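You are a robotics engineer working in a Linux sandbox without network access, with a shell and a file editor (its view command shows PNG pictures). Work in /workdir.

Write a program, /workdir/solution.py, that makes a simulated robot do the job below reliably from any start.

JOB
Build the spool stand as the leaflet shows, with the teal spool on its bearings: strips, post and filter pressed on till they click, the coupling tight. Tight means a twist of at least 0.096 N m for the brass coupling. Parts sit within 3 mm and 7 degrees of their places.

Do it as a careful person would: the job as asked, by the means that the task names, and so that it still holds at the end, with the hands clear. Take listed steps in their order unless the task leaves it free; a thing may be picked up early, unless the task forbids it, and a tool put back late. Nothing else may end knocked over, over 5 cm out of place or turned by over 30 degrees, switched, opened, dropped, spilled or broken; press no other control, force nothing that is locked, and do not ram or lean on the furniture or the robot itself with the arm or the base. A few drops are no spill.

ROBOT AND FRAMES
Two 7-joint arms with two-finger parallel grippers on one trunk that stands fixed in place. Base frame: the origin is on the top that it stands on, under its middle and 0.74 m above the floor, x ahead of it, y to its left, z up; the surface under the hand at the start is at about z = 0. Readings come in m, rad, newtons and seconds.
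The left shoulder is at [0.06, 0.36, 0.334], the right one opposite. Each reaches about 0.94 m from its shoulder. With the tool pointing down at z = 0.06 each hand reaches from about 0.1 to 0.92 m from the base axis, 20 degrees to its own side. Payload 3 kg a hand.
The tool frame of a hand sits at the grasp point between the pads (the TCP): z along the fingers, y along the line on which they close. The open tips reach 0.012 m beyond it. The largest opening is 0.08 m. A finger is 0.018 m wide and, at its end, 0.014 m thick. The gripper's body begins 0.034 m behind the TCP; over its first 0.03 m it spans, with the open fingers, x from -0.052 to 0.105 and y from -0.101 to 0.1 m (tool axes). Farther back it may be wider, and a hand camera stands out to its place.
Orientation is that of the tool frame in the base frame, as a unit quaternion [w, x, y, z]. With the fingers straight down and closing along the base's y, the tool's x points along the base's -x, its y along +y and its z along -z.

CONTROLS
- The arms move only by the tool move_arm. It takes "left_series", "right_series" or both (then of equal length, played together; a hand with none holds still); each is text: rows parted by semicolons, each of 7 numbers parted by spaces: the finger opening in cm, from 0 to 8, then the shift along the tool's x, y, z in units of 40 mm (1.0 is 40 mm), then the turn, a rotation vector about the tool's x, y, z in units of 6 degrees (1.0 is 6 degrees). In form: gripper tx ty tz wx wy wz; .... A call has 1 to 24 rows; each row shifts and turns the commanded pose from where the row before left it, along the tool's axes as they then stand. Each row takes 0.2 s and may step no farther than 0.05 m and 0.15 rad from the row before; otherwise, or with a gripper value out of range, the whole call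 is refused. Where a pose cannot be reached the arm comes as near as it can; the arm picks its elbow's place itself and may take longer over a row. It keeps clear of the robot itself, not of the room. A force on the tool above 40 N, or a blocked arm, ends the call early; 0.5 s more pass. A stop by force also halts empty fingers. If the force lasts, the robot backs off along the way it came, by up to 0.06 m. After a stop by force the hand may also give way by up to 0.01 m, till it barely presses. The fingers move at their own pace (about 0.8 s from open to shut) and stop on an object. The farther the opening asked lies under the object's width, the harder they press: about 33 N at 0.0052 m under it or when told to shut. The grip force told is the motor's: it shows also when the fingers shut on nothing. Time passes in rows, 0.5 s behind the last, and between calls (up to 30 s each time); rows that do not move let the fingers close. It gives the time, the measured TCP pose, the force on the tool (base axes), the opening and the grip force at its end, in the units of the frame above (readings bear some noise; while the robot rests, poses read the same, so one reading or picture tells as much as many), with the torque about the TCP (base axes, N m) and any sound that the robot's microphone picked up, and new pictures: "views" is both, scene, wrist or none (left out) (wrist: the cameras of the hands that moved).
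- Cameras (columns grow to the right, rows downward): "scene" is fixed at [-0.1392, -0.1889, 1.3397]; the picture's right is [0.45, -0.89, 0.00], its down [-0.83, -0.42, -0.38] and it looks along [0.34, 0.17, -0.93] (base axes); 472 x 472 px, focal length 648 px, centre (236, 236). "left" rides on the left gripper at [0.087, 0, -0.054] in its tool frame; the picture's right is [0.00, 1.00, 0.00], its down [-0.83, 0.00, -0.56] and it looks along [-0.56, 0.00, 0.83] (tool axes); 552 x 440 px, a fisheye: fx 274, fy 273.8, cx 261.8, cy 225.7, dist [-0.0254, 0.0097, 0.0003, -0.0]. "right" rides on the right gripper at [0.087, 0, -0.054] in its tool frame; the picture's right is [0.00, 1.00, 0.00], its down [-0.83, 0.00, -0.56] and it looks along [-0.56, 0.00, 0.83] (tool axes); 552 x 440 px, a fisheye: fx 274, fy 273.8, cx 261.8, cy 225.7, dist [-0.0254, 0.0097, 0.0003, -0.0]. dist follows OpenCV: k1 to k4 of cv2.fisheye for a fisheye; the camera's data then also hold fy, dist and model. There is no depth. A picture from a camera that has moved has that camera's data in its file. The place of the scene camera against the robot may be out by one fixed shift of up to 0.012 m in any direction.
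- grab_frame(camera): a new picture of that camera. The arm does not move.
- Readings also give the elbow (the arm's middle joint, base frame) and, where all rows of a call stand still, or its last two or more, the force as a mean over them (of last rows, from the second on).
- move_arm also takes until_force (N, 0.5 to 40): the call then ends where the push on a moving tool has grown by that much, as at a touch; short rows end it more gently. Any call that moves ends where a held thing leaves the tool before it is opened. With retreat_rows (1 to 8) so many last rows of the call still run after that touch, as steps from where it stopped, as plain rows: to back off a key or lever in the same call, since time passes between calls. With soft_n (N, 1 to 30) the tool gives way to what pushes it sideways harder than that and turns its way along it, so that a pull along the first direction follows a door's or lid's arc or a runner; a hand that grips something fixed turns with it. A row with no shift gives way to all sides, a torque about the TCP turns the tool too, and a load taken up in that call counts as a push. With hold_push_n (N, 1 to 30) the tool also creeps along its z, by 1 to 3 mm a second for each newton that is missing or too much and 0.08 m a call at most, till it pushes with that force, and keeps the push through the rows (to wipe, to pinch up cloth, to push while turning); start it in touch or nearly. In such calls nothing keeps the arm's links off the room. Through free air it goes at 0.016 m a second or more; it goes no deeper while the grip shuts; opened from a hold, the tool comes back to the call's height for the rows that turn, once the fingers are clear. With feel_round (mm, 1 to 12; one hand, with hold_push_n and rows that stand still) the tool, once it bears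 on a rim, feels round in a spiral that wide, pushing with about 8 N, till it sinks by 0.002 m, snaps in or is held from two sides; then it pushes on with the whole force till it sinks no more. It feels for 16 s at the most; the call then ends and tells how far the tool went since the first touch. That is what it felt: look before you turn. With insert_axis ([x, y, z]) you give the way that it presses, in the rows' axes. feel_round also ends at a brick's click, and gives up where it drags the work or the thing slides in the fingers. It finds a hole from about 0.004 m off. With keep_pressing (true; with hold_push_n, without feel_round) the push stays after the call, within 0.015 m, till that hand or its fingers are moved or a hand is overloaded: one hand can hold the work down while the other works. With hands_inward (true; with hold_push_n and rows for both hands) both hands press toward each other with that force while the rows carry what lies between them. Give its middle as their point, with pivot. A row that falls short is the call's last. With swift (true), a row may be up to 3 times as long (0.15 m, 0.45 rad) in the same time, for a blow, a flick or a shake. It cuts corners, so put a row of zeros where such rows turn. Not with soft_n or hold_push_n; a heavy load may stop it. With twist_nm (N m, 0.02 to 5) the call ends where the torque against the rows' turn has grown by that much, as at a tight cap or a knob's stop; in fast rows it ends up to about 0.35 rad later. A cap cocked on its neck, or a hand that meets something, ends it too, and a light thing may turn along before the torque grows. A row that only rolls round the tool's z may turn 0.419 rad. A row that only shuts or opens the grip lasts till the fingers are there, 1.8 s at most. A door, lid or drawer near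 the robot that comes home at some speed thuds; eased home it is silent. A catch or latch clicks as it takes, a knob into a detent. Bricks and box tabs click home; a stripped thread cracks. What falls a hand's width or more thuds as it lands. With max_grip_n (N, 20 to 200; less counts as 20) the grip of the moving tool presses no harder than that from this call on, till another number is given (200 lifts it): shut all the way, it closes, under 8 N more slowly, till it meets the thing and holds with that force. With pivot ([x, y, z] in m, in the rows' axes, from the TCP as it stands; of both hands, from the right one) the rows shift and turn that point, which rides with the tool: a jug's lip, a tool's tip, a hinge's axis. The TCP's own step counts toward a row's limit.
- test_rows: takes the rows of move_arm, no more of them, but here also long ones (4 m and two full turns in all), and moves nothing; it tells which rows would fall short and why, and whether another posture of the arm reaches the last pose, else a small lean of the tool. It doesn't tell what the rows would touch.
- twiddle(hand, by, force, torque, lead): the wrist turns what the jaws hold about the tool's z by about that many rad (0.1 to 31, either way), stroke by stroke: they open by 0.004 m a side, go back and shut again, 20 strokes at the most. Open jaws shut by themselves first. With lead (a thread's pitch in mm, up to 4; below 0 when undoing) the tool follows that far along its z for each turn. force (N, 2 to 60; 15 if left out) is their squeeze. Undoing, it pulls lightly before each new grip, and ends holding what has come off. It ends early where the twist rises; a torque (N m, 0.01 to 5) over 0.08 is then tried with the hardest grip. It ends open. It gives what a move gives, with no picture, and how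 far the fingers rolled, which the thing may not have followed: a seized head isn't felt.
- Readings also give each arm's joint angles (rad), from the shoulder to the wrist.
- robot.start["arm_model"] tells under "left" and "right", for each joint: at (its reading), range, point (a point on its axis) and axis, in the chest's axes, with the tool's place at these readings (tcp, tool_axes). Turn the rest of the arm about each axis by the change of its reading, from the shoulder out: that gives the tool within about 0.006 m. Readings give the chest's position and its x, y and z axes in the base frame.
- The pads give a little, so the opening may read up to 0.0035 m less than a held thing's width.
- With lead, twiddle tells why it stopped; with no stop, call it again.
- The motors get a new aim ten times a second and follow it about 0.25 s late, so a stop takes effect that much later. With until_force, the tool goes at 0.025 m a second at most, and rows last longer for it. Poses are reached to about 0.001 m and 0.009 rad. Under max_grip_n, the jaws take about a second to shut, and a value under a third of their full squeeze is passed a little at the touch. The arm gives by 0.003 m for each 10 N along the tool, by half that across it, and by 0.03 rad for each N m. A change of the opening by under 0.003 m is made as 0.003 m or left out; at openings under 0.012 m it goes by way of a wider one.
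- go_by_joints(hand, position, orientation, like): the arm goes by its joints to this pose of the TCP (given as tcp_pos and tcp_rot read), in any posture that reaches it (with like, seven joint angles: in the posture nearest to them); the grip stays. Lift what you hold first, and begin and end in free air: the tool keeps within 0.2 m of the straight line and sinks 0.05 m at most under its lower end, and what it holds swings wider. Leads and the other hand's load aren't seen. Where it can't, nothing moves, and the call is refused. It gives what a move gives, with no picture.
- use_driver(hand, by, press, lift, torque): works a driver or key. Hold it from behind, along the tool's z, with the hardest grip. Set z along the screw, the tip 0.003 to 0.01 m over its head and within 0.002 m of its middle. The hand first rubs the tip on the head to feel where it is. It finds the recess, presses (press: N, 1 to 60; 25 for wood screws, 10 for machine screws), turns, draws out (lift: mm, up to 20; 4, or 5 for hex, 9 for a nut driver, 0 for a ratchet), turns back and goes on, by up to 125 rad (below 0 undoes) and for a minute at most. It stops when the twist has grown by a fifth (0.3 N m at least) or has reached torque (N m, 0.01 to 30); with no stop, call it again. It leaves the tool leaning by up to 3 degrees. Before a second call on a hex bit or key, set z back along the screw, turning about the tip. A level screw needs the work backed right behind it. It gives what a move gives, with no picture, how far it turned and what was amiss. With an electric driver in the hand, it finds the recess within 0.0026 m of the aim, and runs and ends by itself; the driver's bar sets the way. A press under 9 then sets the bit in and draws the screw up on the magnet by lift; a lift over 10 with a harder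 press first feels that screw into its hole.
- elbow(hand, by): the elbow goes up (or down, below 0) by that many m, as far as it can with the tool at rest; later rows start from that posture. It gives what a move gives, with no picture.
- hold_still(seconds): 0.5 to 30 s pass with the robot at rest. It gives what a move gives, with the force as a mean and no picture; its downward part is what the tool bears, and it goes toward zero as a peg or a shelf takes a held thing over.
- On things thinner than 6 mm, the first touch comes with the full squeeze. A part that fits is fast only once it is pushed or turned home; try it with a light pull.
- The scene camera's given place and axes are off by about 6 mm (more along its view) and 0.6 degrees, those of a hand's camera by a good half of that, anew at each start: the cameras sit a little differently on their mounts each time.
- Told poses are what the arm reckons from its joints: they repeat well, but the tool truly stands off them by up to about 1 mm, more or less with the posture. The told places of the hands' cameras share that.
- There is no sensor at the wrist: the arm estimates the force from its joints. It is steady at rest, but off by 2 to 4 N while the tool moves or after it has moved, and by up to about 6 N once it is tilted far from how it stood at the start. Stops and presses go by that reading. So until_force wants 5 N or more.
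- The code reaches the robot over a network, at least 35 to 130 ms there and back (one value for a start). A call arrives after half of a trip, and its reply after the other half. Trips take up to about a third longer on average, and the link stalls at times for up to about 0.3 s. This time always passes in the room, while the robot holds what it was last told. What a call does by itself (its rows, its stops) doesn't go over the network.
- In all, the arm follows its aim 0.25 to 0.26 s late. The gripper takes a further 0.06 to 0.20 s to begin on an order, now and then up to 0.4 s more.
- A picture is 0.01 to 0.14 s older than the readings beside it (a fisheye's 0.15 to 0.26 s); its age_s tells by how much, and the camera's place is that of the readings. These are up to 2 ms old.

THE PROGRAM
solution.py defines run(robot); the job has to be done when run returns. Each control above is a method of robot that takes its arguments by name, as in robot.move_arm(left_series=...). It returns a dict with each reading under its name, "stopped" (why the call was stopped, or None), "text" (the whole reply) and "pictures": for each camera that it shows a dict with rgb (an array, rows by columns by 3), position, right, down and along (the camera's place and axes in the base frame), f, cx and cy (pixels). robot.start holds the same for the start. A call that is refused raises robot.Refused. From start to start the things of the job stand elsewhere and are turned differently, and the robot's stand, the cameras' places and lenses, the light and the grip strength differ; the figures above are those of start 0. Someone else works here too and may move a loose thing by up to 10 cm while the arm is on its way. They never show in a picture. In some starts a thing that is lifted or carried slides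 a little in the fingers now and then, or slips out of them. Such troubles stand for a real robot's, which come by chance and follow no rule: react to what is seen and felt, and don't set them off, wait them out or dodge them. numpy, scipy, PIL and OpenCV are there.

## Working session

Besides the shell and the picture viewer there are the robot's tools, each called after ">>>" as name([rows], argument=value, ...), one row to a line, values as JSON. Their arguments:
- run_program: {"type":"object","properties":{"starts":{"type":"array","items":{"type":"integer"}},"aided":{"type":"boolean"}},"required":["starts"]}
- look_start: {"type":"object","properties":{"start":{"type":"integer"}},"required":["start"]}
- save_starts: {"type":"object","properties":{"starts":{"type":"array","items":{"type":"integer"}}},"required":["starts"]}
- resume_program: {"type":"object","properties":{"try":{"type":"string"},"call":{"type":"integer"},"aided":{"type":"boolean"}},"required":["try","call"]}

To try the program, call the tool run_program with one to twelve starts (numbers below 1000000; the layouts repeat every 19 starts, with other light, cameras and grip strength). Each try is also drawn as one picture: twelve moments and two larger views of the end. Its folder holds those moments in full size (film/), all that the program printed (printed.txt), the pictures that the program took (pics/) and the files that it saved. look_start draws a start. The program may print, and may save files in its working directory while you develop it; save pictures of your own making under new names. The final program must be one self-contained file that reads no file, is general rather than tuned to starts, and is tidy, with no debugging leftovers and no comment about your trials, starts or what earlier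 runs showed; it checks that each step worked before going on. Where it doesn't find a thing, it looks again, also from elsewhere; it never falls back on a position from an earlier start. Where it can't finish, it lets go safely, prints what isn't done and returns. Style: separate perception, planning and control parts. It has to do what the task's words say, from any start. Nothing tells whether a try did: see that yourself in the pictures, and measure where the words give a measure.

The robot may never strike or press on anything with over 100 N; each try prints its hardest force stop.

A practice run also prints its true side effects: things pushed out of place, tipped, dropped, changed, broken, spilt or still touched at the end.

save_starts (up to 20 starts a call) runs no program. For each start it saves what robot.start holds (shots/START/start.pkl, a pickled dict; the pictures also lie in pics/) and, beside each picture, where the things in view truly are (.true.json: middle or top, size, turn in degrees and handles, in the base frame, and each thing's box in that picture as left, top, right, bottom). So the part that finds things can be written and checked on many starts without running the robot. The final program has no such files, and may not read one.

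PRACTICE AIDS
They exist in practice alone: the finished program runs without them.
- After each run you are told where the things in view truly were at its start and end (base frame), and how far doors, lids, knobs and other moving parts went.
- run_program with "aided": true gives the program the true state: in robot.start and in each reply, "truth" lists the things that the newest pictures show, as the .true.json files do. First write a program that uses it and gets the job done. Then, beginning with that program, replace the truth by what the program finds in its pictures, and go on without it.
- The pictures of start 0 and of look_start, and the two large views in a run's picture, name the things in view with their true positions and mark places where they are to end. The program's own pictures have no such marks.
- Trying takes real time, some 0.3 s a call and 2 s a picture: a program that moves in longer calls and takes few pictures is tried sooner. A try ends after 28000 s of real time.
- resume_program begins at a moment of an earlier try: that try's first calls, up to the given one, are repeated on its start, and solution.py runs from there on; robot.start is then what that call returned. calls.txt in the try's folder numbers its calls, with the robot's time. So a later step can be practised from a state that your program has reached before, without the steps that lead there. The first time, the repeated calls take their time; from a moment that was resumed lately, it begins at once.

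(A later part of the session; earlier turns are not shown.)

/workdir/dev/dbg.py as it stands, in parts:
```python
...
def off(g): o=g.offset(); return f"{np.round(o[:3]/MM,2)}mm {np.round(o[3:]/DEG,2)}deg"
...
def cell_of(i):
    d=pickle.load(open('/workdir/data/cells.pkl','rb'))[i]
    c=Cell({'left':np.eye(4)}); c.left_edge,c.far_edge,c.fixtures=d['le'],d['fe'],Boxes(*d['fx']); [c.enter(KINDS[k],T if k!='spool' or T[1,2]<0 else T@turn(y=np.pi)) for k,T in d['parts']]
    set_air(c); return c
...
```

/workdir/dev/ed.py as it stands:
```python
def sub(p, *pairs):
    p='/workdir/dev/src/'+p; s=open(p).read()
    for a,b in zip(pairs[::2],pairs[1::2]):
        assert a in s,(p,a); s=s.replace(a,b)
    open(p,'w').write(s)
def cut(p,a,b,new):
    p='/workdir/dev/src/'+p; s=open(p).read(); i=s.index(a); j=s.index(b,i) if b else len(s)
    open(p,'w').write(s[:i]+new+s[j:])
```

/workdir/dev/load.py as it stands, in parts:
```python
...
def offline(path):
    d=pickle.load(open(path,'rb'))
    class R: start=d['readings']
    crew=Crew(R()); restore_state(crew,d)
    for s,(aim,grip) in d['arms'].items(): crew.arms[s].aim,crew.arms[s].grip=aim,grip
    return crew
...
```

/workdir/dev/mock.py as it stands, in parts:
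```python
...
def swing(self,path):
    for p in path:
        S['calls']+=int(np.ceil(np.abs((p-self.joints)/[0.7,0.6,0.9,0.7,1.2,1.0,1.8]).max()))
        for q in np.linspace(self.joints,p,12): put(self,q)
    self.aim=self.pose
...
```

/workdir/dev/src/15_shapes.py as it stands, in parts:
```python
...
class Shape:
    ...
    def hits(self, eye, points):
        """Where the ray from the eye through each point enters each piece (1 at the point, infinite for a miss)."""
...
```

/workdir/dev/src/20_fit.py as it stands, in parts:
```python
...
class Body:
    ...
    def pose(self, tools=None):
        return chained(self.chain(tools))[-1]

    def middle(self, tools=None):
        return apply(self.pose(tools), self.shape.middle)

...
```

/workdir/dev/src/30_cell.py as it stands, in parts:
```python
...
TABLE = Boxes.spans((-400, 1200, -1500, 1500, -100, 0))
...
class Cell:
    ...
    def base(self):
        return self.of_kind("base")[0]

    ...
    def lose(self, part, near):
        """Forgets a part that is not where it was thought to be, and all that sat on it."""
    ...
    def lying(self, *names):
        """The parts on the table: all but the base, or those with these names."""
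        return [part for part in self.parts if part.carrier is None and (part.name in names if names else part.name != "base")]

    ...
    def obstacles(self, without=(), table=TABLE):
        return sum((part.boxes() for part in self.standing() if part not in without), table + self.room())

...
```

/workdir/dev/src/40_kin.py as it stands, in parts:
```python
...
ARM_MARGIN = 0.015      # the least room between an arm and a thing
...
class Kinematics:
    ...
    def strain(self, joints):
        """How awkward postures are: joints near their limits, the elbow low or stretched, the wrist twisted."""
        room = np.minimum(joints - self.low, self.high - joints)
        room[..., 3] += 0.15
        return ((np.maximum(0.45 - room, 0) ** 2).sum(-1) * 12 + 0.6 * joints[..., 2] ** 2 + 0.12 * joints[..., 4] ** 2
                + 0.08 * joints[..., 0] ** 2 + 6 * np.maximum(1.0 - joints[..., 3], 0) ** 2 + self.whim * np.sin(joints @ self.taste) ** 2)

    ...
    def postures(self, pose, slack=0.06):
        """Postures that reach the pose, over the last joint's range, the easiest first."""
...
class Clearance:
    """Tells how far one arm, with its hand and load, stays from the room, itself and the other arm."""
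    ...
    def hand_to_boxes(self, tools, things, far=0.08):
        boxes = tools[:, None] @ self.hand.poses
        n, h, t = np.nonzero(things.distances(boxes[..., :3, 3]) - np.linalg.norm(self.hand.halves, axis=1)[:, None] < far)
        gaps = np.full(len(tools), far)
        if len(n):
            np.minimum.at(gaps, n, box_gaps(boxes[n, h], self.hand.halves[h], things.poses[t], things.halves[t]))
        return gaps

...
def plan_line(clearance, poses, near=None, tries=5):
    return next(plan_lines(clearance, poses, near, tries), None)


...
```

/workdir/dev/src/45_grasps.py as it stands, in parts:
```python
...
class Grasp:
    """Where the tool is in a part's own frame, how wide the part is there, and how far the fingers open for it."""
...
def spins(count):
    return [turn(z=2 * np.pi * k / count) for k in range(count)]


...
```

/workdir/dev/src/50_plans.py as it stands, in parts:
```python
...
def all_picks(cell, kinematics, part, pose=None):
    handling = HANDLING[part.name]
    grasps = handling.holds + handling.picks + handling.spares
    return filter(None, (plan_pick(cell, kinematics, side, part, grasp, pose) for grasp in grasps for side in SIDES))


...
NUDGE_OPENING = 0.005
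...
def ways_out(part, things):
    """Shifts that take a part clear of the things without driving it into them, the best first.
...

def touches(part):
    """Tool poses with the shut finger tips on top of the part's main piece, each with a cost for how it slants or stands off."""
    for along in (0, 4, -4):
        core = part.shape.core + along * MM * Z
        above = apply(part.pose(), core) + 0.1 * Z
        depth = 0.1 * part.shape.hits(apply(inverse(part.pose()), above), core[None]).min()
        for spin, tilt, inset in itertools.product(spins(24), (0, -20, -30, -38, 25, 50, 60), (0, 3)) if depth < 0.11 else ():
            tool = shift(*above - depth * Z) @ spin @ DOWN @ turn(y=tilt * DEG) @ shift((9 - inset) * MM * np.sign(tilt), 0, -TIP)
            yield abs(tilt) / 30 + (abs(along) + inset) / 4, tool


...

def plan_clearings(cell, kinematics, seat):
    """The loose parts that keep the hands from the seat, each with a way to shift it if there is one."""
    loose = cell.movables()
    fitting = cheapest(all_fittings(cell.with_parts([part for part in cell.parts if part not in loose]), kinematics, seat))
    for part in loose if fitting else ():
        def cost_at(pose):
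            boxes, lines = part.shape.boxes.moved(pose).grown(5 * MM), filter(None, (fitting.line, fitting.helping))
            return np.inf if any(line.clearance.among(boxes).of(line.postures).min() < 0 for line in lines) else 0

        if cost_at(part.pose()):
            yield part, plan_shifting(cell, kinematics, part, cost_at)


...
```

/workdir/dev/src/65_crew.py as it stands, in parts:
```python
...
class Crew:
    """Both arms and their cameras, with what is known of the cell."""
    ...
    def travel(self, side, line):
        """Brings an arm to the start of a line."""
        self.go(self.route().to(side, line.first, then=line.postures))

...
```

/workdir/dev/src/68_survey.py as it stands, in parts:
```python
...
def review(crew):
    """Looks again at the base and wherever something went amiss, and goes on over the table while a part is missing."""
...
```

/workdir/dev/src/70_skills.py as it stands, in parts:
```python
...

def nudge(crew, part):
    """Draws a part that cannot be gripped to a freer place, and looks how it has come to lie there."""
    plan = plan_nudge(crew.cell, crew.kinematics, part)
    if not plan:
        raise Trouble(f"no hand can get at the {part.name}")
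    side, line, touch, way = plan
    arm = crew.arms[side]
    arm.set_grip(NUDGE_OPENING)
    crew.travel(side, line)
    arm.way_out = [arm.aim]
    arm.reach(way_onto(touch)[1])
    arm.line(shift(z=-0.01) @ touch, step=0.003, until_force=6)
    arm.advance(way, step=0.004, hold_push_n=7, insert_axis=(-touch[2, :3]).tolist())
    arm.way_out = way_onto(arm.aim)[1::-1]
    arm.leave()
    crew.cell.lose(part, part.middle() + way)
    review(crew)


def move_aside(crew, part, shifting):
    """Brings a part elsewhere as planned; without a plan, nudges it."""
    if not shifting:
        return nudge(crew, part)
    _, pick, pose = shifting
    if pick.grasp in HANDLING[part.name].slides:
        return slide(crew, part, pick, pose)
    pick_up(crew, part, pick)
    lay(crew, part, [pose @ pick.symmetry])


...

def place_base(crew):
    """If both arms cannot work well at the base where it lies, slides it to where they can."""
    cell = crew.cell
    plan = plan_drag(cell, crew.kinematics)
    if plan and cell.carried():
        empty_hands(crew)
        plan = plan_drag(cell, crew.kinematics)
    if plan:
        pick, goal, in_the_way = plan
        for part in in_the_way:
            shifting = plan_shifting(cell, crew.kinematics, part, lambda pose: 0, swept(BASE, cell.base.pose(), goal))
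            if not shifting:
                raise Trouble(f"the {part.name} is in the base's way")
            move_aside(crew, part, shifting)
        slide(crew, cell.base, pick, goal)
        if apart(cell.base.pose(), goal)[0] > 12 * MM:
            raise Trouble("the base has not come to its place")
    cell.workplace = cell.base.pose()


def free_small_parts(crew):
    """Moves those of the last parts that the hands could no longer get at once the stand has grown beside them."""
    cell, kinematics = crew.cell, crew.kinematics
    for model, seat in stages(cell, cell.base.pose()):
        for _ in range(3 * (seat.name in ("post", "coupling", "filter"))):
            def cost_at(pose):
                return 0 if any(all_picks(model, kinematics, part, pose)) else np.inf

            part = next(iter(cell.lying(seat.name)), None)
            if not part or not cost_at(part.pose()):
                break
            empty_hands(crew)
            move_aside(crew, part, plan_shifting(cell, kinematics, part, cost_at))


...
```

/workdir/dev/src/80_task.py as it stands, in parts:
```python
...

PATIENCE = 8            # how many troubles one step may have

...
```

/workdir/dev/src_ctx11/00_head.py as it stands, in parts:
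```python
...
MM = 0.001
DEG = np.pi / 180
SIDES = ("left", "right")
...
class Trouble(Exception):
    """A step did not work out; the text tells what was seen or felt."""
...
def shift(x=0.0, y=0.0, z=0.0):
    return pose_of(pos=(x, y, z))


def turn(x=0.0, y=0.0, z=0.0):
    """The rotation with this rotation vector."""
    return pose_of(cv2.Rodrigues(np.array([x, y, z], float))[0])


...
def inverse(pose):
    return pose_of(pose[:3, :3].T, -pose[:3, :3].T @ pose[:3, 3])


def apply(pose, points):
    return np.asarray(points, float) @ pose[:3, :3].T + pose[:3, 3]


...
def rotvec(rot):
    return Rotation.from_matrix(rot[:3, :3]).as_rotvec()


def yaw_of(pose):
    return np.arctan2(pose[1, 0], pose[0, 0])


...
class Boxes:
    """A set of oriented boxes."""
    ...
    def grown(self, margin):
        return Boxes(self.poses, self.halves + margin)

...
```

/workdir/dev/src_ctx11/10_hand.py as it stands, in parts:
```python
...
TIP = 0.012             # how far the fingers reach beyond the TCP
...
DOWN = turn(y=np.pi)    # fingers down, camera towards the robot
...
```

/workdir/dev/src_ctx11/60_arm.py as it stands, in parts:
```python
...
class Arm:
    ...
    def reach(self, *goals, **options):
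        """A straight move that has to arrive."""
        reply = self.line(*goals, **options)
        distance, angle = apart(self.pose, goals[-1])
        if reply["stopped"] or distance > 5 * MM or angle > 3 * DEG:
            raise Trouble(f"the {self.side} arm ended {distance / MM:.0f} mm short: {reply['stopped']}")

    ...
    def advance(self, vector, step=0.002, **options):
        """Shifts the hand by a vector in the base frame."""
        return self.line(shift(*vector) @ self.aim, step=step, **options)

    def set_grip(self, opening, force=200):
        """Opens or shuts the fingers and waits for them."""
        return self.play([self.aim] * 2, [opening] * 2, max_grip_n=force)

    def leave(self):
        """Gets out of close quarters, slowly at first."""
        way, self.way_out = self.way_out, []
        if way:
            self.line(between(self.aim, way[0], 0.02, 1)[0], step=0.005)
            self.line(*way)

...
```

```bash
cd /workdir; export OMP_NUM_THREADS=1 OPENBLAS_NUM_THREADS=1; cat > /tmp/e.py <<'E'
exec(open('dev/ed.py').read())
cut('50_plans.py', 'def touches(part):', 'def plan_clearings(', '''class Touch:
    """How the fingers meet a part that they are to draw along: round it, or shut and on top of it."""

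    def __init__(self, cost, pose, opening=NUDGE_OPENING):
        self.cost, self.pose, self.opening, self.grips = cost, pose, opening, opening > NUDGE_OPENING


def rough_grips(part):
    """Touches with the fingers round a small part, whichever way it lies between them."""
    corners, core = apply(part.pose(), part.shape.corners) / MM, apply(part.pose(), part.shape.core) / MM
    for spin, tilt in itertools.product(spins(24), (0, -20, -30, -38, 25, 40, 50)) if part.shape.radius < 0.025 else ():
        tip = (*core[:2] + 6 * np.sin(tilt * DEG) * spin[:2, 0], corners[:, 2].min() + 2)
        grasp = Grasp(tip, -Z, spin[:3, 0], 2 * np.abs((corners - core) @ spin[:3, 1]).max(), tilt, 8)
        yield Touch(abs(tilt) / 30, grasp.pose, grasp.opening)


def presses(part):
    """Touches with the shut finger tips on top of the part's main piece; they cost the more, the more they slant or stand off."""
    for along in (0, 4, -4):
        core = part.shape.core + along * MM * Z
        above = apply(part.pose(), core) + 0.1 * Z
        depth = 0.1 * part.shape.hits(apply(inverse(part.pose()), above), core[None]).min()
        for spin, tilt, inset in itertools.product(spins(24), (0, -20, -30, -38, 25, 50, 60), (0, 3)) if depth < 0.11 else ():
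            tool = shift(*above - depth * Z) @ spin @ DOWN @ turn(y=tilt * DEG) @ shift((9 - inset) * MM * np.sign(tilt), 0, -TIP)
            yield Touch(3 + abs(tilt) / 30 + (abs(along) + inset) / 4, tool)


def way_onto(tool):
    """The poses by which the fingers come onto a part: along themselves, and the last bit straight down."""
    return [shift(z=0.015) @ tool @ shift(z=-0.05), shift(z=0.015) @ tool, tool]


def plan_nudge(cell, kinematics, part):
    """How to draw a part to a freer place: (side, line, touch, shift), or None.

    Finger tips that press on the part should meet nothing even if they slip off it.
    """
    things = cell.obstacles([part], Boxes())
    touches = sorted([*rough_grips(part), *presses(part)], key=lambda touch: touch.cost)
    reached = ((touch.cost + line.cost, side, touch, line.clearance) for touch in touches for side in SIDES
               for line in [plan_line(Clearance(kinematics[side], touch.opening, things + TABLE), way_onto(touch.pose), tries=2)] if line)
    options = sorted(itertools.islice(reached, 60), key=lambda option: option[0])[:12]
    ways = ways_out(part, things + options[0][3].feet.grown(0.03)) if options else []
    for careful, way, (_, side, touch, clearance) in itertools.product((True, False), ways, options):
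        slipped_off = np.array([shift(*share * way - (touch.pose[2, 3] - TIP) * Z) @ touch.pose for share in (0.7, 0.85, 1)])
        free = touch.grips or not careful or clearance.hand_to_boxes(slipped_off, things).min() > 0
        line = free and plan_line(clearance, way_onto(touch.pose) + [shift(*way) @ touch.pose])
        if line:
            return side, line, touch, way
    return None


''')
cut('70_skills.py', 'def nudge(crew, part):', 'def move_aside(', '''def nudge(crew, part):
    """Draws a part that cannot be picked up to a freer place, and looks how it has come to lie there."""
    plan, start = plan_nudge(crew.cell, crew.kinematics, part), part.middle()
    if not plan:
        raise Trouble(f"no hand can get at the {part.name}")
    side, line, touch, way = plan
    arm, crew.cell.hints = crew.arms[side], [start]
    arm.set_grip(touch.opening)
    crew.travel(side, line)
    arm.way_out = [arm.aim]
    arm.reach(way_onto(touch.pose)[1])
    if touch.grips:
        arm.reach(touch.pose, step=0.003, until_force=8)
        arm.set_grip(0, 20)
        arm.advance(way, step=0.004)
        arm.set_grip(touch.opening)
    else:
        arm.line(shift(z=-0.01) @ touch.pose, step=0.003, until_force=6)
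        arm.advance(way, step=0.004, hold_push_n=7, insert_axis=(-touch.pose[2, :3]).tolist())
    arm.way_out = way_onto(arm.aim)[1::-1]
    arm.leave()
    crew.cell.lose(part, start + way)
    review(crew)
    if any(np.linalg.norm(other.middle() - start) < 8 * MM for other in crew.cell.lying(part.name)):
        raise Trouble(f"the {part.name} has not come along")


''')
sub('70_skills.py', '''"""Moves those of the last parts that the hands could no longer get at once the stand has grown beside them."""''', '''"""Moves those of the last parts that the hands could hardly get at once the stand has grown beside them."""''',
 "return 0 if any(all_picks(model, kinematics, part, pose)) else np.inf", "return 0 if any(itertools.islice(all_picks(model, kinematics, part, pose), 2, None)) else np.inf")
sub('80_task.py', '''        place_base(crew)
        free_small_parts(crew)
''', '''        place_base(crew)
    if crew.troubles < 2:
        free_small_parts(crew)
''', 'PATIENCE = 8 ', 'PATIENCE = 10')
E
python3 /tmp/e.py; grep -n "PATIENCE" dev/src/80_task.py; cat > /tmp/tn.py <<'E'
exec(open('dev/load.py').read())
for ck in sys.argv[1:]:
    crew=offline(f'runs/{ck}.pkl'); cell=crew.cell
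    part=cell.lying('coupling')[0]
    t=time.time(); n=len(list(all_picks(cell,crew.kinematics,part))); t1=time.time()
    p=plan_nudge(cell,crew.kinematics,part)
    print(ck,part.middle(),'picks',n,f'{t1-t:.1f}s', p and (p[0],round(p[1].cost,1),round(p[2].cost,2),p[2].grips,round(p[2].opening,3),p[2].pose[:3,2].round(2),p[3]),f'{time.time()-t1:.1f}s')
E
ls runs/078_start47/ck_* | tr '\n' ' ' | sed 's/runs.078_start47.//g'; python3 /tmp/tn.py 078_start36/ck_0064 078_start36/ck_0312 078_start47/ck_0249 078_start47/ck_1049
```

```text
5:PATIENCE = 10           # how many troubles one step may have
60:    for troubles in range(PATIENCE):
ck_0049.pkl ck_0249.pkl ck_0290.pkl ck_0319.pkl ck_0393.pkl ck_0420.pkl ck_0467.pkl ck_0506.pkl ck_0551.pkl ck_0600.pkl ck_0647.pkl ck_0687.pkl ck_0732.pkl ck_0773.pkl ck_0817.pkl ck_0866.pkl ck_0925.pkl ck_0976.pkl ck_1022.pkl ck_1049.pkl ck_1454.pkl ck_1467.pkl ck_1686.pkl ck_1764.pkl ck_1844.pkl ck_1871.pkl ck_1887.pkl ck_1912.pkl ck_1914.pkl 078_start36/ck_0064 [0.175 0.301 0.009] picks 0 0.1s ('right', np.float64(0.8), 4.67, False, 0.005, array([-0.77,  0.  , -0.64]), array([-0.  , -0.08,  0.  ])) 1.9s
078_start36/ck_0312 [0.175 0.301 0.009] picks 0 0.1s ('right', np.float64(0.8), 4.67, False, 0.005, array([-0.77,  0.  , -0.64]), array([-0.  , -0.08,  0.  ])) 1.9s
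078_start47/ck_0249 [0.172 0.4   0.009] picks 0 0.1s ('left', np.float64(0.4), 5.75, False, 0.005, array([-0.84, -0.22, -0.5 ]), array([0.057, 0.057, 0.   ])) 1.5s
078_start47/ck_1049 [0.172 0.4   0.009] picks 0 0.1s ('left', np.float64(0.0), 5.75, False, 0.005, array([-0.84, -0.22, -0.5 ]), array([ 0.074, -0.031,  0.   ])) 1.5s
```

```bash
cd /workdir; export OMP_NUM_THREADS=1 OPENBLAS_NUM_THREADS=1; cat > /tmp/tn2.py <<'E'
exec(open('dev/load.py').read())
for ck in sys.argv[1:]:
    crew=offline(f'runs/{ck}.pkl'); cell=crew.cell
    part=cell.lying('coupling')[0]; print(ck,part.middle(), part.pose()[:3,2])
    things = cell.obstacles([part], Boxes())
    corners, core = apply(part.pose(), part.shape.corners) / MM, apply(part.pose(), part.shape.core) / MM
    for tilt in (0,-20,-26,-29,25,40,46,52):
      for spin in spins(24):
        tip = (*core[:2] + 6 * np.sin(tilt * DEG) * spin[:2, 0], corners[:, 2].min() + 2)
        g = Grasp(tip, -Z, spin[:3, 0], 2 * np.abs((corners - core) @ spin[:3, 1]).max(), tilt, 8)
        c=Clearance(crew.kinematics['left'],g.opening,things+TABLE)
        T=np.array(way_onto(g.pose))
        a,b,d=[c.hand_to_boxes(T,x).min()/MM for x in (c.feet,things,TABLE)]
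        if a>-10:
            ok=[len(crew.kinematics[s].postures(g.pose)) for s in SIDES]
            ln=[bool(plan_line(Clearance(crew.kinematics[s],g.opening,things+TABLE),way_onto(g.pose))) for s in SIDES]
            print('  ',tilt,round(yaw_of(spin)/DEG),f'open {g.opening/MM:.0f} feet {a:.0f} things {b:.0f} table {d:.0f}',ok,ln)
E
python3 /tmp/tn2.py 078_start36/ck_0064  078_start47/ck_0249
```

```text
078_start36/ck_0064 [0.175 0.301 0.009] [-0.719 -0.695 -0.   ]
   -20 0 open 37 feet -3 things 10 table 2 [76, 47] [False, False]
   -20 -60 open 43 feet -9 things 6 table 2 [92, 69] [False, False]
   -20 -45 open 42 feet -8 things 6 table 2 [81, 64] [False, False]
   -20 -30 open 43 feet -9 things 10 table 2 [73, 57] [False, False]
   -20 -15 open 41 feet -6 things 10 table 2 [71, 55] [False, False]
   -26 0 open 37 feet 4 things -0 table 2 [50, 50] [False, False]
   -26 15 open 32 feet -10 things -0 table 2 [66, 42] [False, False]
   -26 -60 open 43 feet -4 things -4 table 2 [63, 85] [False, False]
   -26 -45 open 42 feet -3 things -2 table 2 [50, 74] [False, False]
   -26 -30 open 43 feet -3 things -0 table 2 [42, 61] [False, False]
   -26 -15 open 41 feet -2 things -0 table 2 [41, 53] [False, False]
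   -29 0 open 37 feet 5 things -6 table 2 [29, 48] [False, False]
   -29 15 open 32 feet -7 things -6 table 2 [47, 43] [False, False]
   -29 -60 open 43 feet -2 things -10 table 2 [44, 93] [False, False]
   -29 -45 open 42 feet -0 things -4 table 2 [32, 76] [False, False]
   -29 -30 open 43 feet 0 things -4 table 2 [25, 65] [False, False]
   -29 -15 open 41 feet -1 things -6 table 2 [22, 55] [False, False]
   40 180 open 37 feet -9 things 0 table 2 [48, 46] [False, False]
   46 105 open 42 feet -6 things -4 table 2 [47, 236] [False, False]
   46 120 open 43 feet -5 things -4 table 2 [83, 171] [False, False]
   46 135 open 42 feet -7 things -4 table 2 [85, 77] [False, False]
   46 150 open 43 feet -7 things -4 table 2 [86, 64] [False, False]
   46 165 open 41 feet -6 things -7 table 2 [86, 53] [False, False]
   46 180 open 37 feet 1 things -7 table 2 [88, 43] [False, False]
   46 -165 open 32 feet -4 things -7 table 2 [88, 33] [False, False]
   52 105 open 42 feet -5 things -11 table -1 [83, 186] [False, False]
   52 120 open 43 feet -1 things -10 table -1 [84, 193] [False, False]
   52 135 open 42 feet 0 things -9 table -1 [86, 76] [False, False]
   52 150 open 43 feet 4 things -5 table -1 [87, 58] [False, False]
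   52 165 open 41 feet 3 things -15 table -1 [88, 45] [False, False]
   52 180 open 37 feet 1 things -15 table -1 [90, 38] [False, False]
   52 -165 open 32 feet -1 things -15 table -1 [90, 24] [False, False]
078_start47/ck_0249 [0.172 0.4   0.009] [0.631 0.776 0.   ]
```

```bash
cd /workdir; cat dev/build.py; cat > dev/p_foot.py <<'E'

def run(robot):
    np.set_printoptions(precision=3, suppress=True, linewidth=170)
    crew = Crew(robot)
    def goto(side, pose):
        k = crew.kinematics[side]; qs = k.postures(pose, 0.2)
        if not len(qs): return False
        q = qs[np.argmin(k.strain(qs) + 0.1 * np.linalg.norm(qs - crew.arms[side].joints, axis=1))]
        try: crew.arms[side].swing([q])
        except Trouble as t: print('goto', t); return False
        return True
    for side in ('left', 'right'):
        arm = crew.arms[side]
        if side == 'right': goto('left', shift(0.45, 0.48, 0.4) @ DOWN)
        arm.set_grip(0.037)
        for tilt, yaw in ((-26, 0), (40, 180), (0, 0), (25, 180)):
            for y in (0.30, 0.36, 0.40):
                g = Grasp((260, y / MM, 2), -Z, turn(z=yaw * DEG)[:3, 0], 29, tilt, 8).pose
                if not goto(side, shift(0.06, 0, 0.24) @ g): print(side, tilt, y, 'no'); continue
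                poses = [g] + [shift(x=-0.03 - 0.004 * k) @ g for k in range(23)]
                rows, before = [], arm.aim
                for pose in poses:
                    step = inverse(before) @ pose
                    rows.append(" ".join(f"{n:.5f}" for n in [3.7, *step[:3, 3] / 0.04, *rotvec(step) / (6 * DEG)])); before = pose
                r = robot.test_rows(**{side + '_series': '; '.join(rows)})
                c = Clearance(arm.kinematics, 0.037, Boxes())
                gaps = c.hand_to_boxes(np.array(poses), c.feet.grown(-ARM_MARGIN)) / MM
                print(side, tilt, y, 'gaps', np.round(gaps).astype(int).tolist()); print('   ', r['text'][:420].replace('\n', ' | '))
E
python3 dev/build.py dev/p_foot.py
```

```text
import sys,glob
src=''.join(open(f).read() for f in sorted(glob.glob('/workdir/dev/src/*.py')))
for f in sys.argv[1:]: src+='\n'+open(f).read()
open('/workdir/solution.py','w').write(src.rstrip()+'\n')
```

>>> run_program(starts=[0], aided=true)

```text
start 0: the program ran to its end; ended at 46 s after 36 calls; force stops 1, the hardest at 40 N; side effects: none; picture: runs/079_start0/film.png
truly, at the start (base frame, m): white stand base middle [0.216, 0.11, 0.007], turned -177.0 degrees; blue side frame middle [0.482, 0.282, 0.012], turned 23.0 degrees; blue side frame middle [0.389, -0.001, 0.012], turned -16.0 degrees; ball bearing middle [0.319, -0.193, 0.015], turned -96.0 degrees; ball bearing middle [0.36, -0.197, 0.015], turned -96.0 degrees; ball bearing middle [0.402, -0.201, 0.015], turned -96.0 degrees; ball bearing middle [0.444, -0.206, 0.015], turned -96.0 degrees; teal filament spool middle [0.448, -0.287, 0.084], turned -10.0 degrees; yellow cover strip middle [0.424, 0.133, 0.005], turned -100.0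 degrees; yellow cover strip middle [0.483, 0.15, 0.005], turned -90.0 degrees; blue guide post middle [0.332, 0.192, 0.01], turned -45.0 degrees; brass coupling middle [0.311, 0.121, 0.009], turned -113.0 degrees; pink dust filter middle [0.118, 0.177, 0.011], turned -51.0 degrees; leaflet middle [0.618, 0.005, 0.133], turned -92.0 degrees; grey spool chock middle [0.448, -0.287, 0.011], turned -100.0 degrees; grey bearing holder middle [0.381, -0.199, 0.008], turned -96.0 degrees
truly, at the end (base frame, m): white stand base middle [0.216, 0.11, 0.007], turned -177.0 degrees; blue side frame middle [0.482, 0.282, 0.012], turned 23.0 degrees; blue side frame middle [0.389, -0.001, 0.012], turned -16.0 degrees; ball bearing middle [0.319, -0.193, 0.015], turned -96.0 degrees; ball bearing middle [0.36, -0.197, 0.015], turned -96.0 degrees; ball bearing middle [0.402, -0.201, 0.015], turned -96.0 degrees; ball bearing middle [0.444, -0.206, 0.015], turned -96.0 degrees; teal filament spool middle [0.448, -0.287, 0.084], turned -10.0 degrees; yellow cover strip middle [0.424, 0.133, 0.005], turned -100.0 degrees; yellow cover strip middle [0.483, 0.15, 0.005], turned -90.0 degrees; blue guide post middle [0.332, 0.192, 0.01], turned -45.0 degrees; brass coupling middle [0.311, 0.121, 0.009], turned -113.0 degrees; pink dust filter middle [0.118, 0.177, 0.011], turned -51.0 degrees; leaflet middle [0.618, 0.005, 0.133], turned -92.0 degrees
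0 0.4 no
left 25 0.3 gaps [45, 21, 21, 21, 18, 14, 10, 6, 2, -2, -6, -10, -13, -13, -13, -13, -13, -13, -14, -18, -22, -26, -30, -34]
    left hand would fall short: row 6, 7, 8, 9, 10, 11, 12, 13, 14, 15, 16, 17, 18, 19, 20, 21, 22, 23, 24 (row 6: the arm would meet the robot's body; short by 0.003 m and 0.0 rad; no clear posture reaches the last pose from here)
left 25 0.36 gaps [45, 15, 11, 7, 3, -1, -5, -9, -13, -17, -21, -25, -29, -33, -37, -39, -39, -39, -39, -42, -46, -50, -54, -54]
    left hand would fall short: row 2, 3, 4, 5, 6, 7, 8, 9, 10, 11, 12, 13, 14, 15, 16, 17, 18, 19, 20, 21, 22, 23, 24 (row 2: joint 4 at its end (1 is at the shoulder); short by 0.01 m and 0.0 rad; no clear posture reaches the last pose from here)
left 25 0.4 gaps [45, 15, 11, 7, 3, 1, 1, 1, 1, -2, -6, -10, -14, -18, -22, -26, -30, -33, -33, -33, -33, -33, -33, -34]
    left hand would fall short: row 5, 6, 7, 8, 9, 10, 11, 12, 13, 14, 15, 16, 17, 18, 19, 20, 21, 22, 23, 24 (row 5: the arm would meet the robot's body; short by 0.007 m and 0.0 rad; no clear posture reaches the last pose from here)
goto the left arm was stopped on its way: stopped (left hand): the force on the tool passed its limit at 40 N (the readings are from after the stop); the commanded pose is now the measured one
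right -26 0.3 gaps [80, 57, 53, 49, 45, 41, 37, 33, 29, 25, 25, 25, 25, 24, 20, 16, 12, 8, 4, 0, -4, -8, -9, -9]
    right hand would fall short: row 17, 18, 19, 20, 21, 22, 23, 24 (row 17: the arm would meet the robot's body; short by 0.007 m and 0.0 rad; no clear posture reaches the last pose from here)
right -26 0.36 no
right -26 0.4 no
right 40 0.3 gaps [75, 45, 41, 37, 33, 29, 25, 21, 21, 21, 21, 20, 16, 12, 8, 4, 0, -4, -8, -12, -13, -13, -13, -13]
    right hand would fall short: row 14, 15, 16, 17, 18, 19, 20, 21, 22, 23, 24 (row 14: the arm would meet the robot's body; short by 0.005 m and 0.0 rad; no clear posture reaches the last pose from here)
right 40 0.36 no
right 40 0.4 no
right 0 0.3 gaps [57, 27, 25, 25, 25, 25, 22, 18, 14, 10, 6, 2, -2, -5, -9, -9, -11, -12, -12, -15, -19, -23, -27, -31]
    right hand would fall short: row 9, 10, 11, 12, 13, 14, 15, 16, 17, 18, 19, 20, 21, 22, 23, 24 (row 9: the arm would meet the robot's body; short by 0.005 m and 0.0 rad; no clear posture reaches the last pose from here)
goto the right arm ended 57 mm short: None
right 0 0.36 no
right 0 0.4 no
goto the right arm ended 6 mm short: None
right 25 0.3 no
right 25 0.36 no
right 25 0.4 no
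```

```bash
cd /workdir; for r in 95 145 1049 1127 1514 1569; do grep -A22 "^\[$r\] >> nudge" runs/078_start47/log.txt | grep -B2 -A2 "hold_push" | cut -c1-260; echo; done; grep -h "nudge coupling" -A40 runs/07[0-7]_start{9,28,17,36}/log.txt 2>/dev/null | grep "nudge\|enter\|hold_push" | cut -c1-200 | head -30
```

```text
[101]   t=165.4 move l [177.2 362.1  43.8] F [-0.4 -1.   0.6] w4.0 g0   
[102]   t=167.2 move l [176.9 362.1  32. ] F [-1.5 -0.4  0. ] w4.0 g0 {'until_force': 6}  stopped in row 6 (left hand): the force on the tool changed by as much as was asked; the commanded pose now lies on the row's line, as far along as the tool got
[103]   t=170.3 move l [178.  411.1  31.3] F [-1.6 -3.5  6.4] w4.4 g2 {'hold_push_n': 7, 'insert_axis': [-0.8660254037844385, -0.0, 0.5000000000000002]}  
[104]   t=171.5 move l [176.8 411.5  45. ] F [-0.8 -0.2 -3.9] w4.0 g0   
[105]   t=172.8 move l [220.6 411.1  71.3] F [-1.7 -0.1 -3.7] w4.0 g0   

[150]   t=247.0 move l [175.1 397.3  44.2] F [ 1.5  1.2 -1.4] w4.0 g0   
[151]   t=248.8 move l [175.8 397.7  32.1] F [-0.5 -1.2 -0.5] w4.0 g0 {'until_force': 6}  stopped in row 6 (left hand): the force on the tool changed by as much as was asked; the commanded pose now lies on the row's line, as far along as the tool got
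[152]   t=253.3 move l [232.  454.1  21.9] F [-3.5 -4.1  5.3] w4.0 g0 {'hold_push_n': 7, 'insert_axis': [-0.8660254037844385, -0.0, 0.5000000000000002]}  
[153]   t=254.5 move l [232.1 454.7  35. ] F [-1.6 -0.3 -4.2] w4.0 g0   
[154]   t=255.9 move l [273.9 465.2  63.7] F [-1.3 -1.2 -1.5] w4.0 g0   

[1054]   t=1364.1 move l [175.4 398.   44.2] F [-0.2  0.3 -1.4] w4.8 g0   
[1055]   t=1365.9 move l [175.1 397.5  32.1] F [ 0.4 -0.4  0.5] w4.8 g0 {'until_force': 6}  stopped in row 6 (left hand): the force on the tool changed by as much as was asked; the commanded pose now lies on the row's line, as far along as the tool got
[1056]   t=1370.4 move l [248.  366.6  21.4] F [-7.   3.4  7.9] w4.8 g0 {'hold_push_n': 7, 'insert_axis': [-0.8660254037844385, -0.0, 0.5000000000000002]}  
[1057]   t=1371.6 move l [248.9 365.8  35. ] F [-0.1  0.9 -3.4] w4.8 g0   
[1058]   t=1372.8 move l [291.  377.4  63.8] F [-0.6  0.1 -2.1] w4.8 g0   

[1133]   t=1515.5 move l [181.1 389.6  46.2] F [0.3 0.6 0.2] w4.8 g0   
[1134]   t=1517.6 move l [182.1 389.2  32.1] F [-0.4 -0.5  0.6] w4.8 g0 {'until_force': 6}  stopped in row 7 (left hand): the force on the tool changed by as much as was asked; the commanded pose now lies on the row's line, as far along as the tool got
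[1135]   t=1522.1 move l [254.9 360.2  22. ] F [-5.5  2.9  6.7] w4.8 g0 {'hold_push_n': 7, 'insert_axis': [-0.8660254037844385, -0.0, 0.5000000000000002]}  
[1136]   t=1523.5 move l [255.9 359.5  35.6] F [-0.6  0.3 -4.1] w4.8 g0   
[1137]   t=1524.8 move l [297.8 370.9  63.6] F [-1.9  0.6 -0.1] w4.8 g0   

[1523]   t=2268.8 move r [185.3 375.2  48.2] F [ 1.   2.1 -1.9] w4.6 g0   
[1524]   t=2270.9 move r [185.3 374.7  33.6] F [ 1.7  2.  -0.5] w4.6 g0 {'until_force': 6}  stopped in row 8 (right hand): the force on the tool changed by as much as was asked; the commanded pose now lies on the row's line, as far along as the tool got
[1525]   t=2275.7 move r [240.5 319.6  17.6] F [-3.7  3.7  8.6] w4.6 g0 {'hold_push_n': 7, 'insert_axis': [0.6156614753256584, -0.0, 0.7880107536067218]}  
[1526]   t=2277.0 move r [241.6 318.2  29.7] F [ 1.   1.7 -1.3] w4.6 g0   
[1527]   t=2278.2 move r [270.6 310.5  70. ] F [ 0.3  2.4 -2.7] w4.6 g0   

[1577]   t=2366.5 move r [182.6 371.1  47. ] F [ 0.   2.2 -0.3] w4.6 g0   
[1578]   t=2368.6 move r [182.2 371.3  33.6] F [ 0.7  2.9 -0.4] w4.8 g0 {'until_force': 6}  stopped in row 8 (right hand): the force on the tool changed by as much as was asked; the commanded pose now lies on the row's line, as far along as the tool got
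[1579]   t=2373.4 move r [238.3 315.7  17.8] F [-3.5  5.4  6.7] w4.6 g0 {'hold_push_n': 7, 'insert_axis': [0.6156614753256584, -0.0, 0.7880107536067218]}  
[1580]   t=2374.5 move r [238.7 314.4  29.8] F [ 1.3  2.5 -2.5] w4.6 g0   
[1581]   t=2375.7 move r [269.  314.5  70.4] F [-0.5  3.1 -0.9] w4.6 g0   

[95] >> nudge coupling
[101] TROUBLE the right arm ended 63 mm short: None @ reach:2071<go:2184<travel:2190<nudge:2381
[894] >> nudge coupling
[905] TROUBLE the right arm ended 63 mm short: None @ reach:2071<go:2184<travel:2190<nudge:2381
[937] >> nudge coupling
[945] TROUBLE the right arm ended 63 mm short: None @ reach:2071<go:2184<travel:2190<nudge:2381
[960] >> nudge coupling
[967] TROUBLE the right arm ended 65 mm short: None @ reach:2071<go:2184<travel:2190<nudge:2381
[986] >> nudge coupling
[995] TROUBLE the right arm ended 63 mm short: None @ reach:2071<go:2184<travel:2190<nudge:2381
[1016] >> nudge coupling
[1017] TROUBLE the arms find no free way @ go:2181<travel:2190<nudge:2381
[92] >> nudge coupling
[98] TROUBLE the left arm ended 55 mm short: None @ reach:2080<go:2193<travel:2199<nudge:2390
[931] >> nudge coupling
[935] TROUBLE the left arm ended 54 mm short: None @ reach:2080<go:2193<travel:2199<nudge:2390
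[968] >> nudge coupling
[975]   t=1214.6 move l [251.4 333.3  21.8] F [-0.9 -1.5  4. ] w5.3 g0 {'hold_push_n': 7, 'insert_axis': [-0.8660254037844385, -0.0, 0.5000000000000002]}  
[993] enter coupling mid [0.174 0.366 0.01 ] up [ 0.23  0.97 -0.07] LEANS
[1008] >> nudge coupling
[1015]   t=1288.9 move l [251.4 332.4  21.4] F [-3.6  5.1  7.4] w5.3 g0 {'hold_push_n': 7, 'insert_axis': [-0.8660254037844385, -0.0, 0.5000000000000002]}  
[1042] enter coupling mid [0.172 0.365 0.009] up [ 0.07 -0.54 -0.84] LEANS
[1057] >> nudge coupling
[1064]   t=1388.8 move l [252.4 333.7  21.5] F [-4.3  2.7 11.3] w5.3 g0 {'hold_push_n': 7, 'insert_axis': [-0.8660254037844385, -0.0, 0.5000000000000002]}  
[1082] enter coupling mid [0.173 0.366 0.009] up [-0.  1. -0.] 
[1095] >> nudge coupling
[1102]   t=1458.7 move l [250.7 335.2  21.6] F [-5.3  4.5  8.4] w5.3 g0 {'hold_push_n': 7, 'insert_axis': [-0.8660254037844385, -0.0, 0.5000000000000002]}  
[1120] enter coupling mid [0.181 0.359 0.009] up [ 0.  1. -0.] 
[1134] >> nudge coupling
[1141]   t=1529.2 move l [240.3 298.8  21.2] F [-4.4  6.9 10.8] w5.3 g0 {'hold_push_n': 7, 'insert_axis': [-0.8660254037844385, -0.0, 0.5000000000000002]}  
```

```bash
cd /workdir; export OMP_NUM_THREADS=1 OPENBLAS_NUM_THREADS=1; cat > /tmp/tn2.py <<'E'
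exec(open('dev/load.py').read())
for ck in sys.argv[1:]:
    crew=offline(f'runs/{ck}.pkl'); cell=crew.cell
    part=cell.lying('coupling')[0]; print(ck,part.middle(), part.pose()[:3,2], 'base', cell.base.middle())
    things = cell.obstacles([part], Boxes())
    corners, core = apply(part.pose(), part.shape.corners) / MM, apply(part.pose(), part.shape.core) / MM
    for (tilt,h),deep in itertools.product(((-26,2),(-30,4),(-34,9),(46,2),(50,2),(55,6),(60,9.5)),(5,0)):
      for spin in spins(24):
        tip = (*core[:2] + deep * np.sign(tilt) * spin[:2, 0], corners[:, 2].min() + h)
        g = Grasp(tip, -Z, spin[:3, 0], 2 * np.abs((corners - core) @ spin[:3, 1]).max(), tilt, 8)
        c=Clearance(crew.kinematics['left'],g.opening,things+TABLE)
        T=np.array(way_onto(g.pose))
        a,b,d=[c.hand_to_boxes(T,x).min()/MM for x in (c.feet,things,TABLE)]
        if a>-2 and b>-4:
            ok=[len(crew.kinematics[s].postures(g.pose)) for s in SIDES]
            ln=[bool(plan_line(Clearance(crew.kinematics[s],g.opening,things+TABLE),way_onto(g.pose))) for s in SIDES]
            print('  ',tilt,deep,round(yaw_of(spin)/DEG),f'open {g.opening/MM:.0f} feet {a:.0f} things {b:.0f} table {d:.0f}',ok,ln)
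E
python3 /tmp/tn2.py 078_start36/ck_0045 078_start36/ck_0064 078_start47/ck_0049 078_start47/ck_0249; python3 - <<'E'
exec(open('/workdir/dev/load.py').read())
for i in range(19):
    c=cell_of(i); print(i, *[f"{p.name[:4]} {p.middle()[:2].round(3)}" for p in c.lying() if p.middle()[0]<0.21])
E
```

```text
078_start36/ck_0045 [0.175 0.301 0.009] [-0.719 -0.695 -0.   ] base [0.336 0.353 0.007]
   -26 5 0 open 37 feet 1 things -0 table 2 [51, 50] [False, False]
   -26 0 0 open 37 feet 5 things -0 table 2 [46, 50] [False, False]
   -26 0 -45 open 42 feet -1 things -0 table 2 [47, 74] [False, False]
   -26 0 -30 open 43 feet -1 things -2 table 2 [42, 61] [False, False]
   -26 0 -15 open 41 feet -1 things -0 table 2 [40, 56] [False, False]
   50 5 150 open 43 feet -0 things 5 table 2 [87, 60] [False, False]
   50 0 150 open 43 feet 5 things 5 table 2 [88, 60] [False, False]
   55 5 150 open 43 feet 9 things 5 table -1 [91, 57] [False, False]
   55 0 150 open 43 feet 14 things 4 table -1 [91, 56] [False, False]
   60 5 150 open 43 feet 14 things 4 table -3 [90, 55] [False, False]
   60 0 150 open 43 feet 19 things 1 table -3 [90, 55] [False, False]
078_start36/ck_0064 [0.175 0.301 0.009] [-0.719 -0.695 -0.   ] base [0.334 0.348 0.007]
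   -26 5 0 open 37 feet 1 things -0 table 2 [51, 50] [False, False]
   -26 0 0 open 37 feet 5 things -0 table 2 [46, 50] [False, False]
   -26 0 -45 open 42 feet -1 things -0 table 2 [47, 74] [False, False]
   -26 0 -30 open 43 feet -1 things -2 table 2 [42, 61] [False, False]
   -26 0 -15 open 41 feet -1 things -0 table 2 [40, 56] [False, False]
078_start47/ck_0049 [0.173 0.366 0.009] [ 0.629  0.777 -0.   ] base [0.181 0.113 0.006]
   55 0 180 open 39 feet -1 things 6 table -1 [93, 18] [False, False]
   60 5 180 open 39 feet -1 things 6 table -3 [97, 0] [False, False]
   60 0 180 open 39 feet 4 things 3 table -3 [97, 0] [False, False]
078_start47/ck_0249 [0.172 0.4   0.009] [0.631 0.776 0.   ] base [0.301 0.118 0.007]
   55 0 -165 open 34 feet -2 things 4 table -1 [91, 0] [False, False]
   55 0 -150 open 32 feet -1 things -1 table -1 [90, 0] [False, False]
   60 5 -165 open 34 feet 2 things 5 table -3 [93, 0] [False, False]
   60 0 180 open 39 feet 2 things 6 table -3 [95, 0] [False, False]
   60 0 -165 open 34 feet 6 things 3 table -3 [93, 0] [False, False]
   60 0 -150 open 32 feet 2 things -1 table -3 [91, 0] [False, False]
0 filt [0.114 0.176]
1 fram [0.165 0.191] bear [ 0.191 -0.173] coup [0.186 0.102]
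2 fram [ 0.119 -0.07 ] coup [0.176 0.11 ]
3 bear [ 0.17  -0.123]
4 fram [ 0.177 -0.02 ] filt [0.189 0.11 ]
5 post [0.203 0.327] filt [0.112 0.197]
6 fram [0.199 0.348] fram [0.188 0.145]
7 fram [0.145 0.188]
8 fram [0.191 0.249] fram [0.147 0.05 ]
9 coup [0.177 0.364]
10
11
12 fram [0.07  0.121] filt [0.2   0.122]
13 fram [0.201 0.345] fram [0.171 0.103] bear [ 0.149 -0.198] bear [ 0.191 -0.196]
14 fram [ 0.188 -0.073] filt [0.2   0.127]
15 bear [ 0.186 -0.127]
16 fram [0.185 0.149]
17 filt [0.164 0.705] coup [0.171 0.299]
18 fram [0.177 0.06 ]
```

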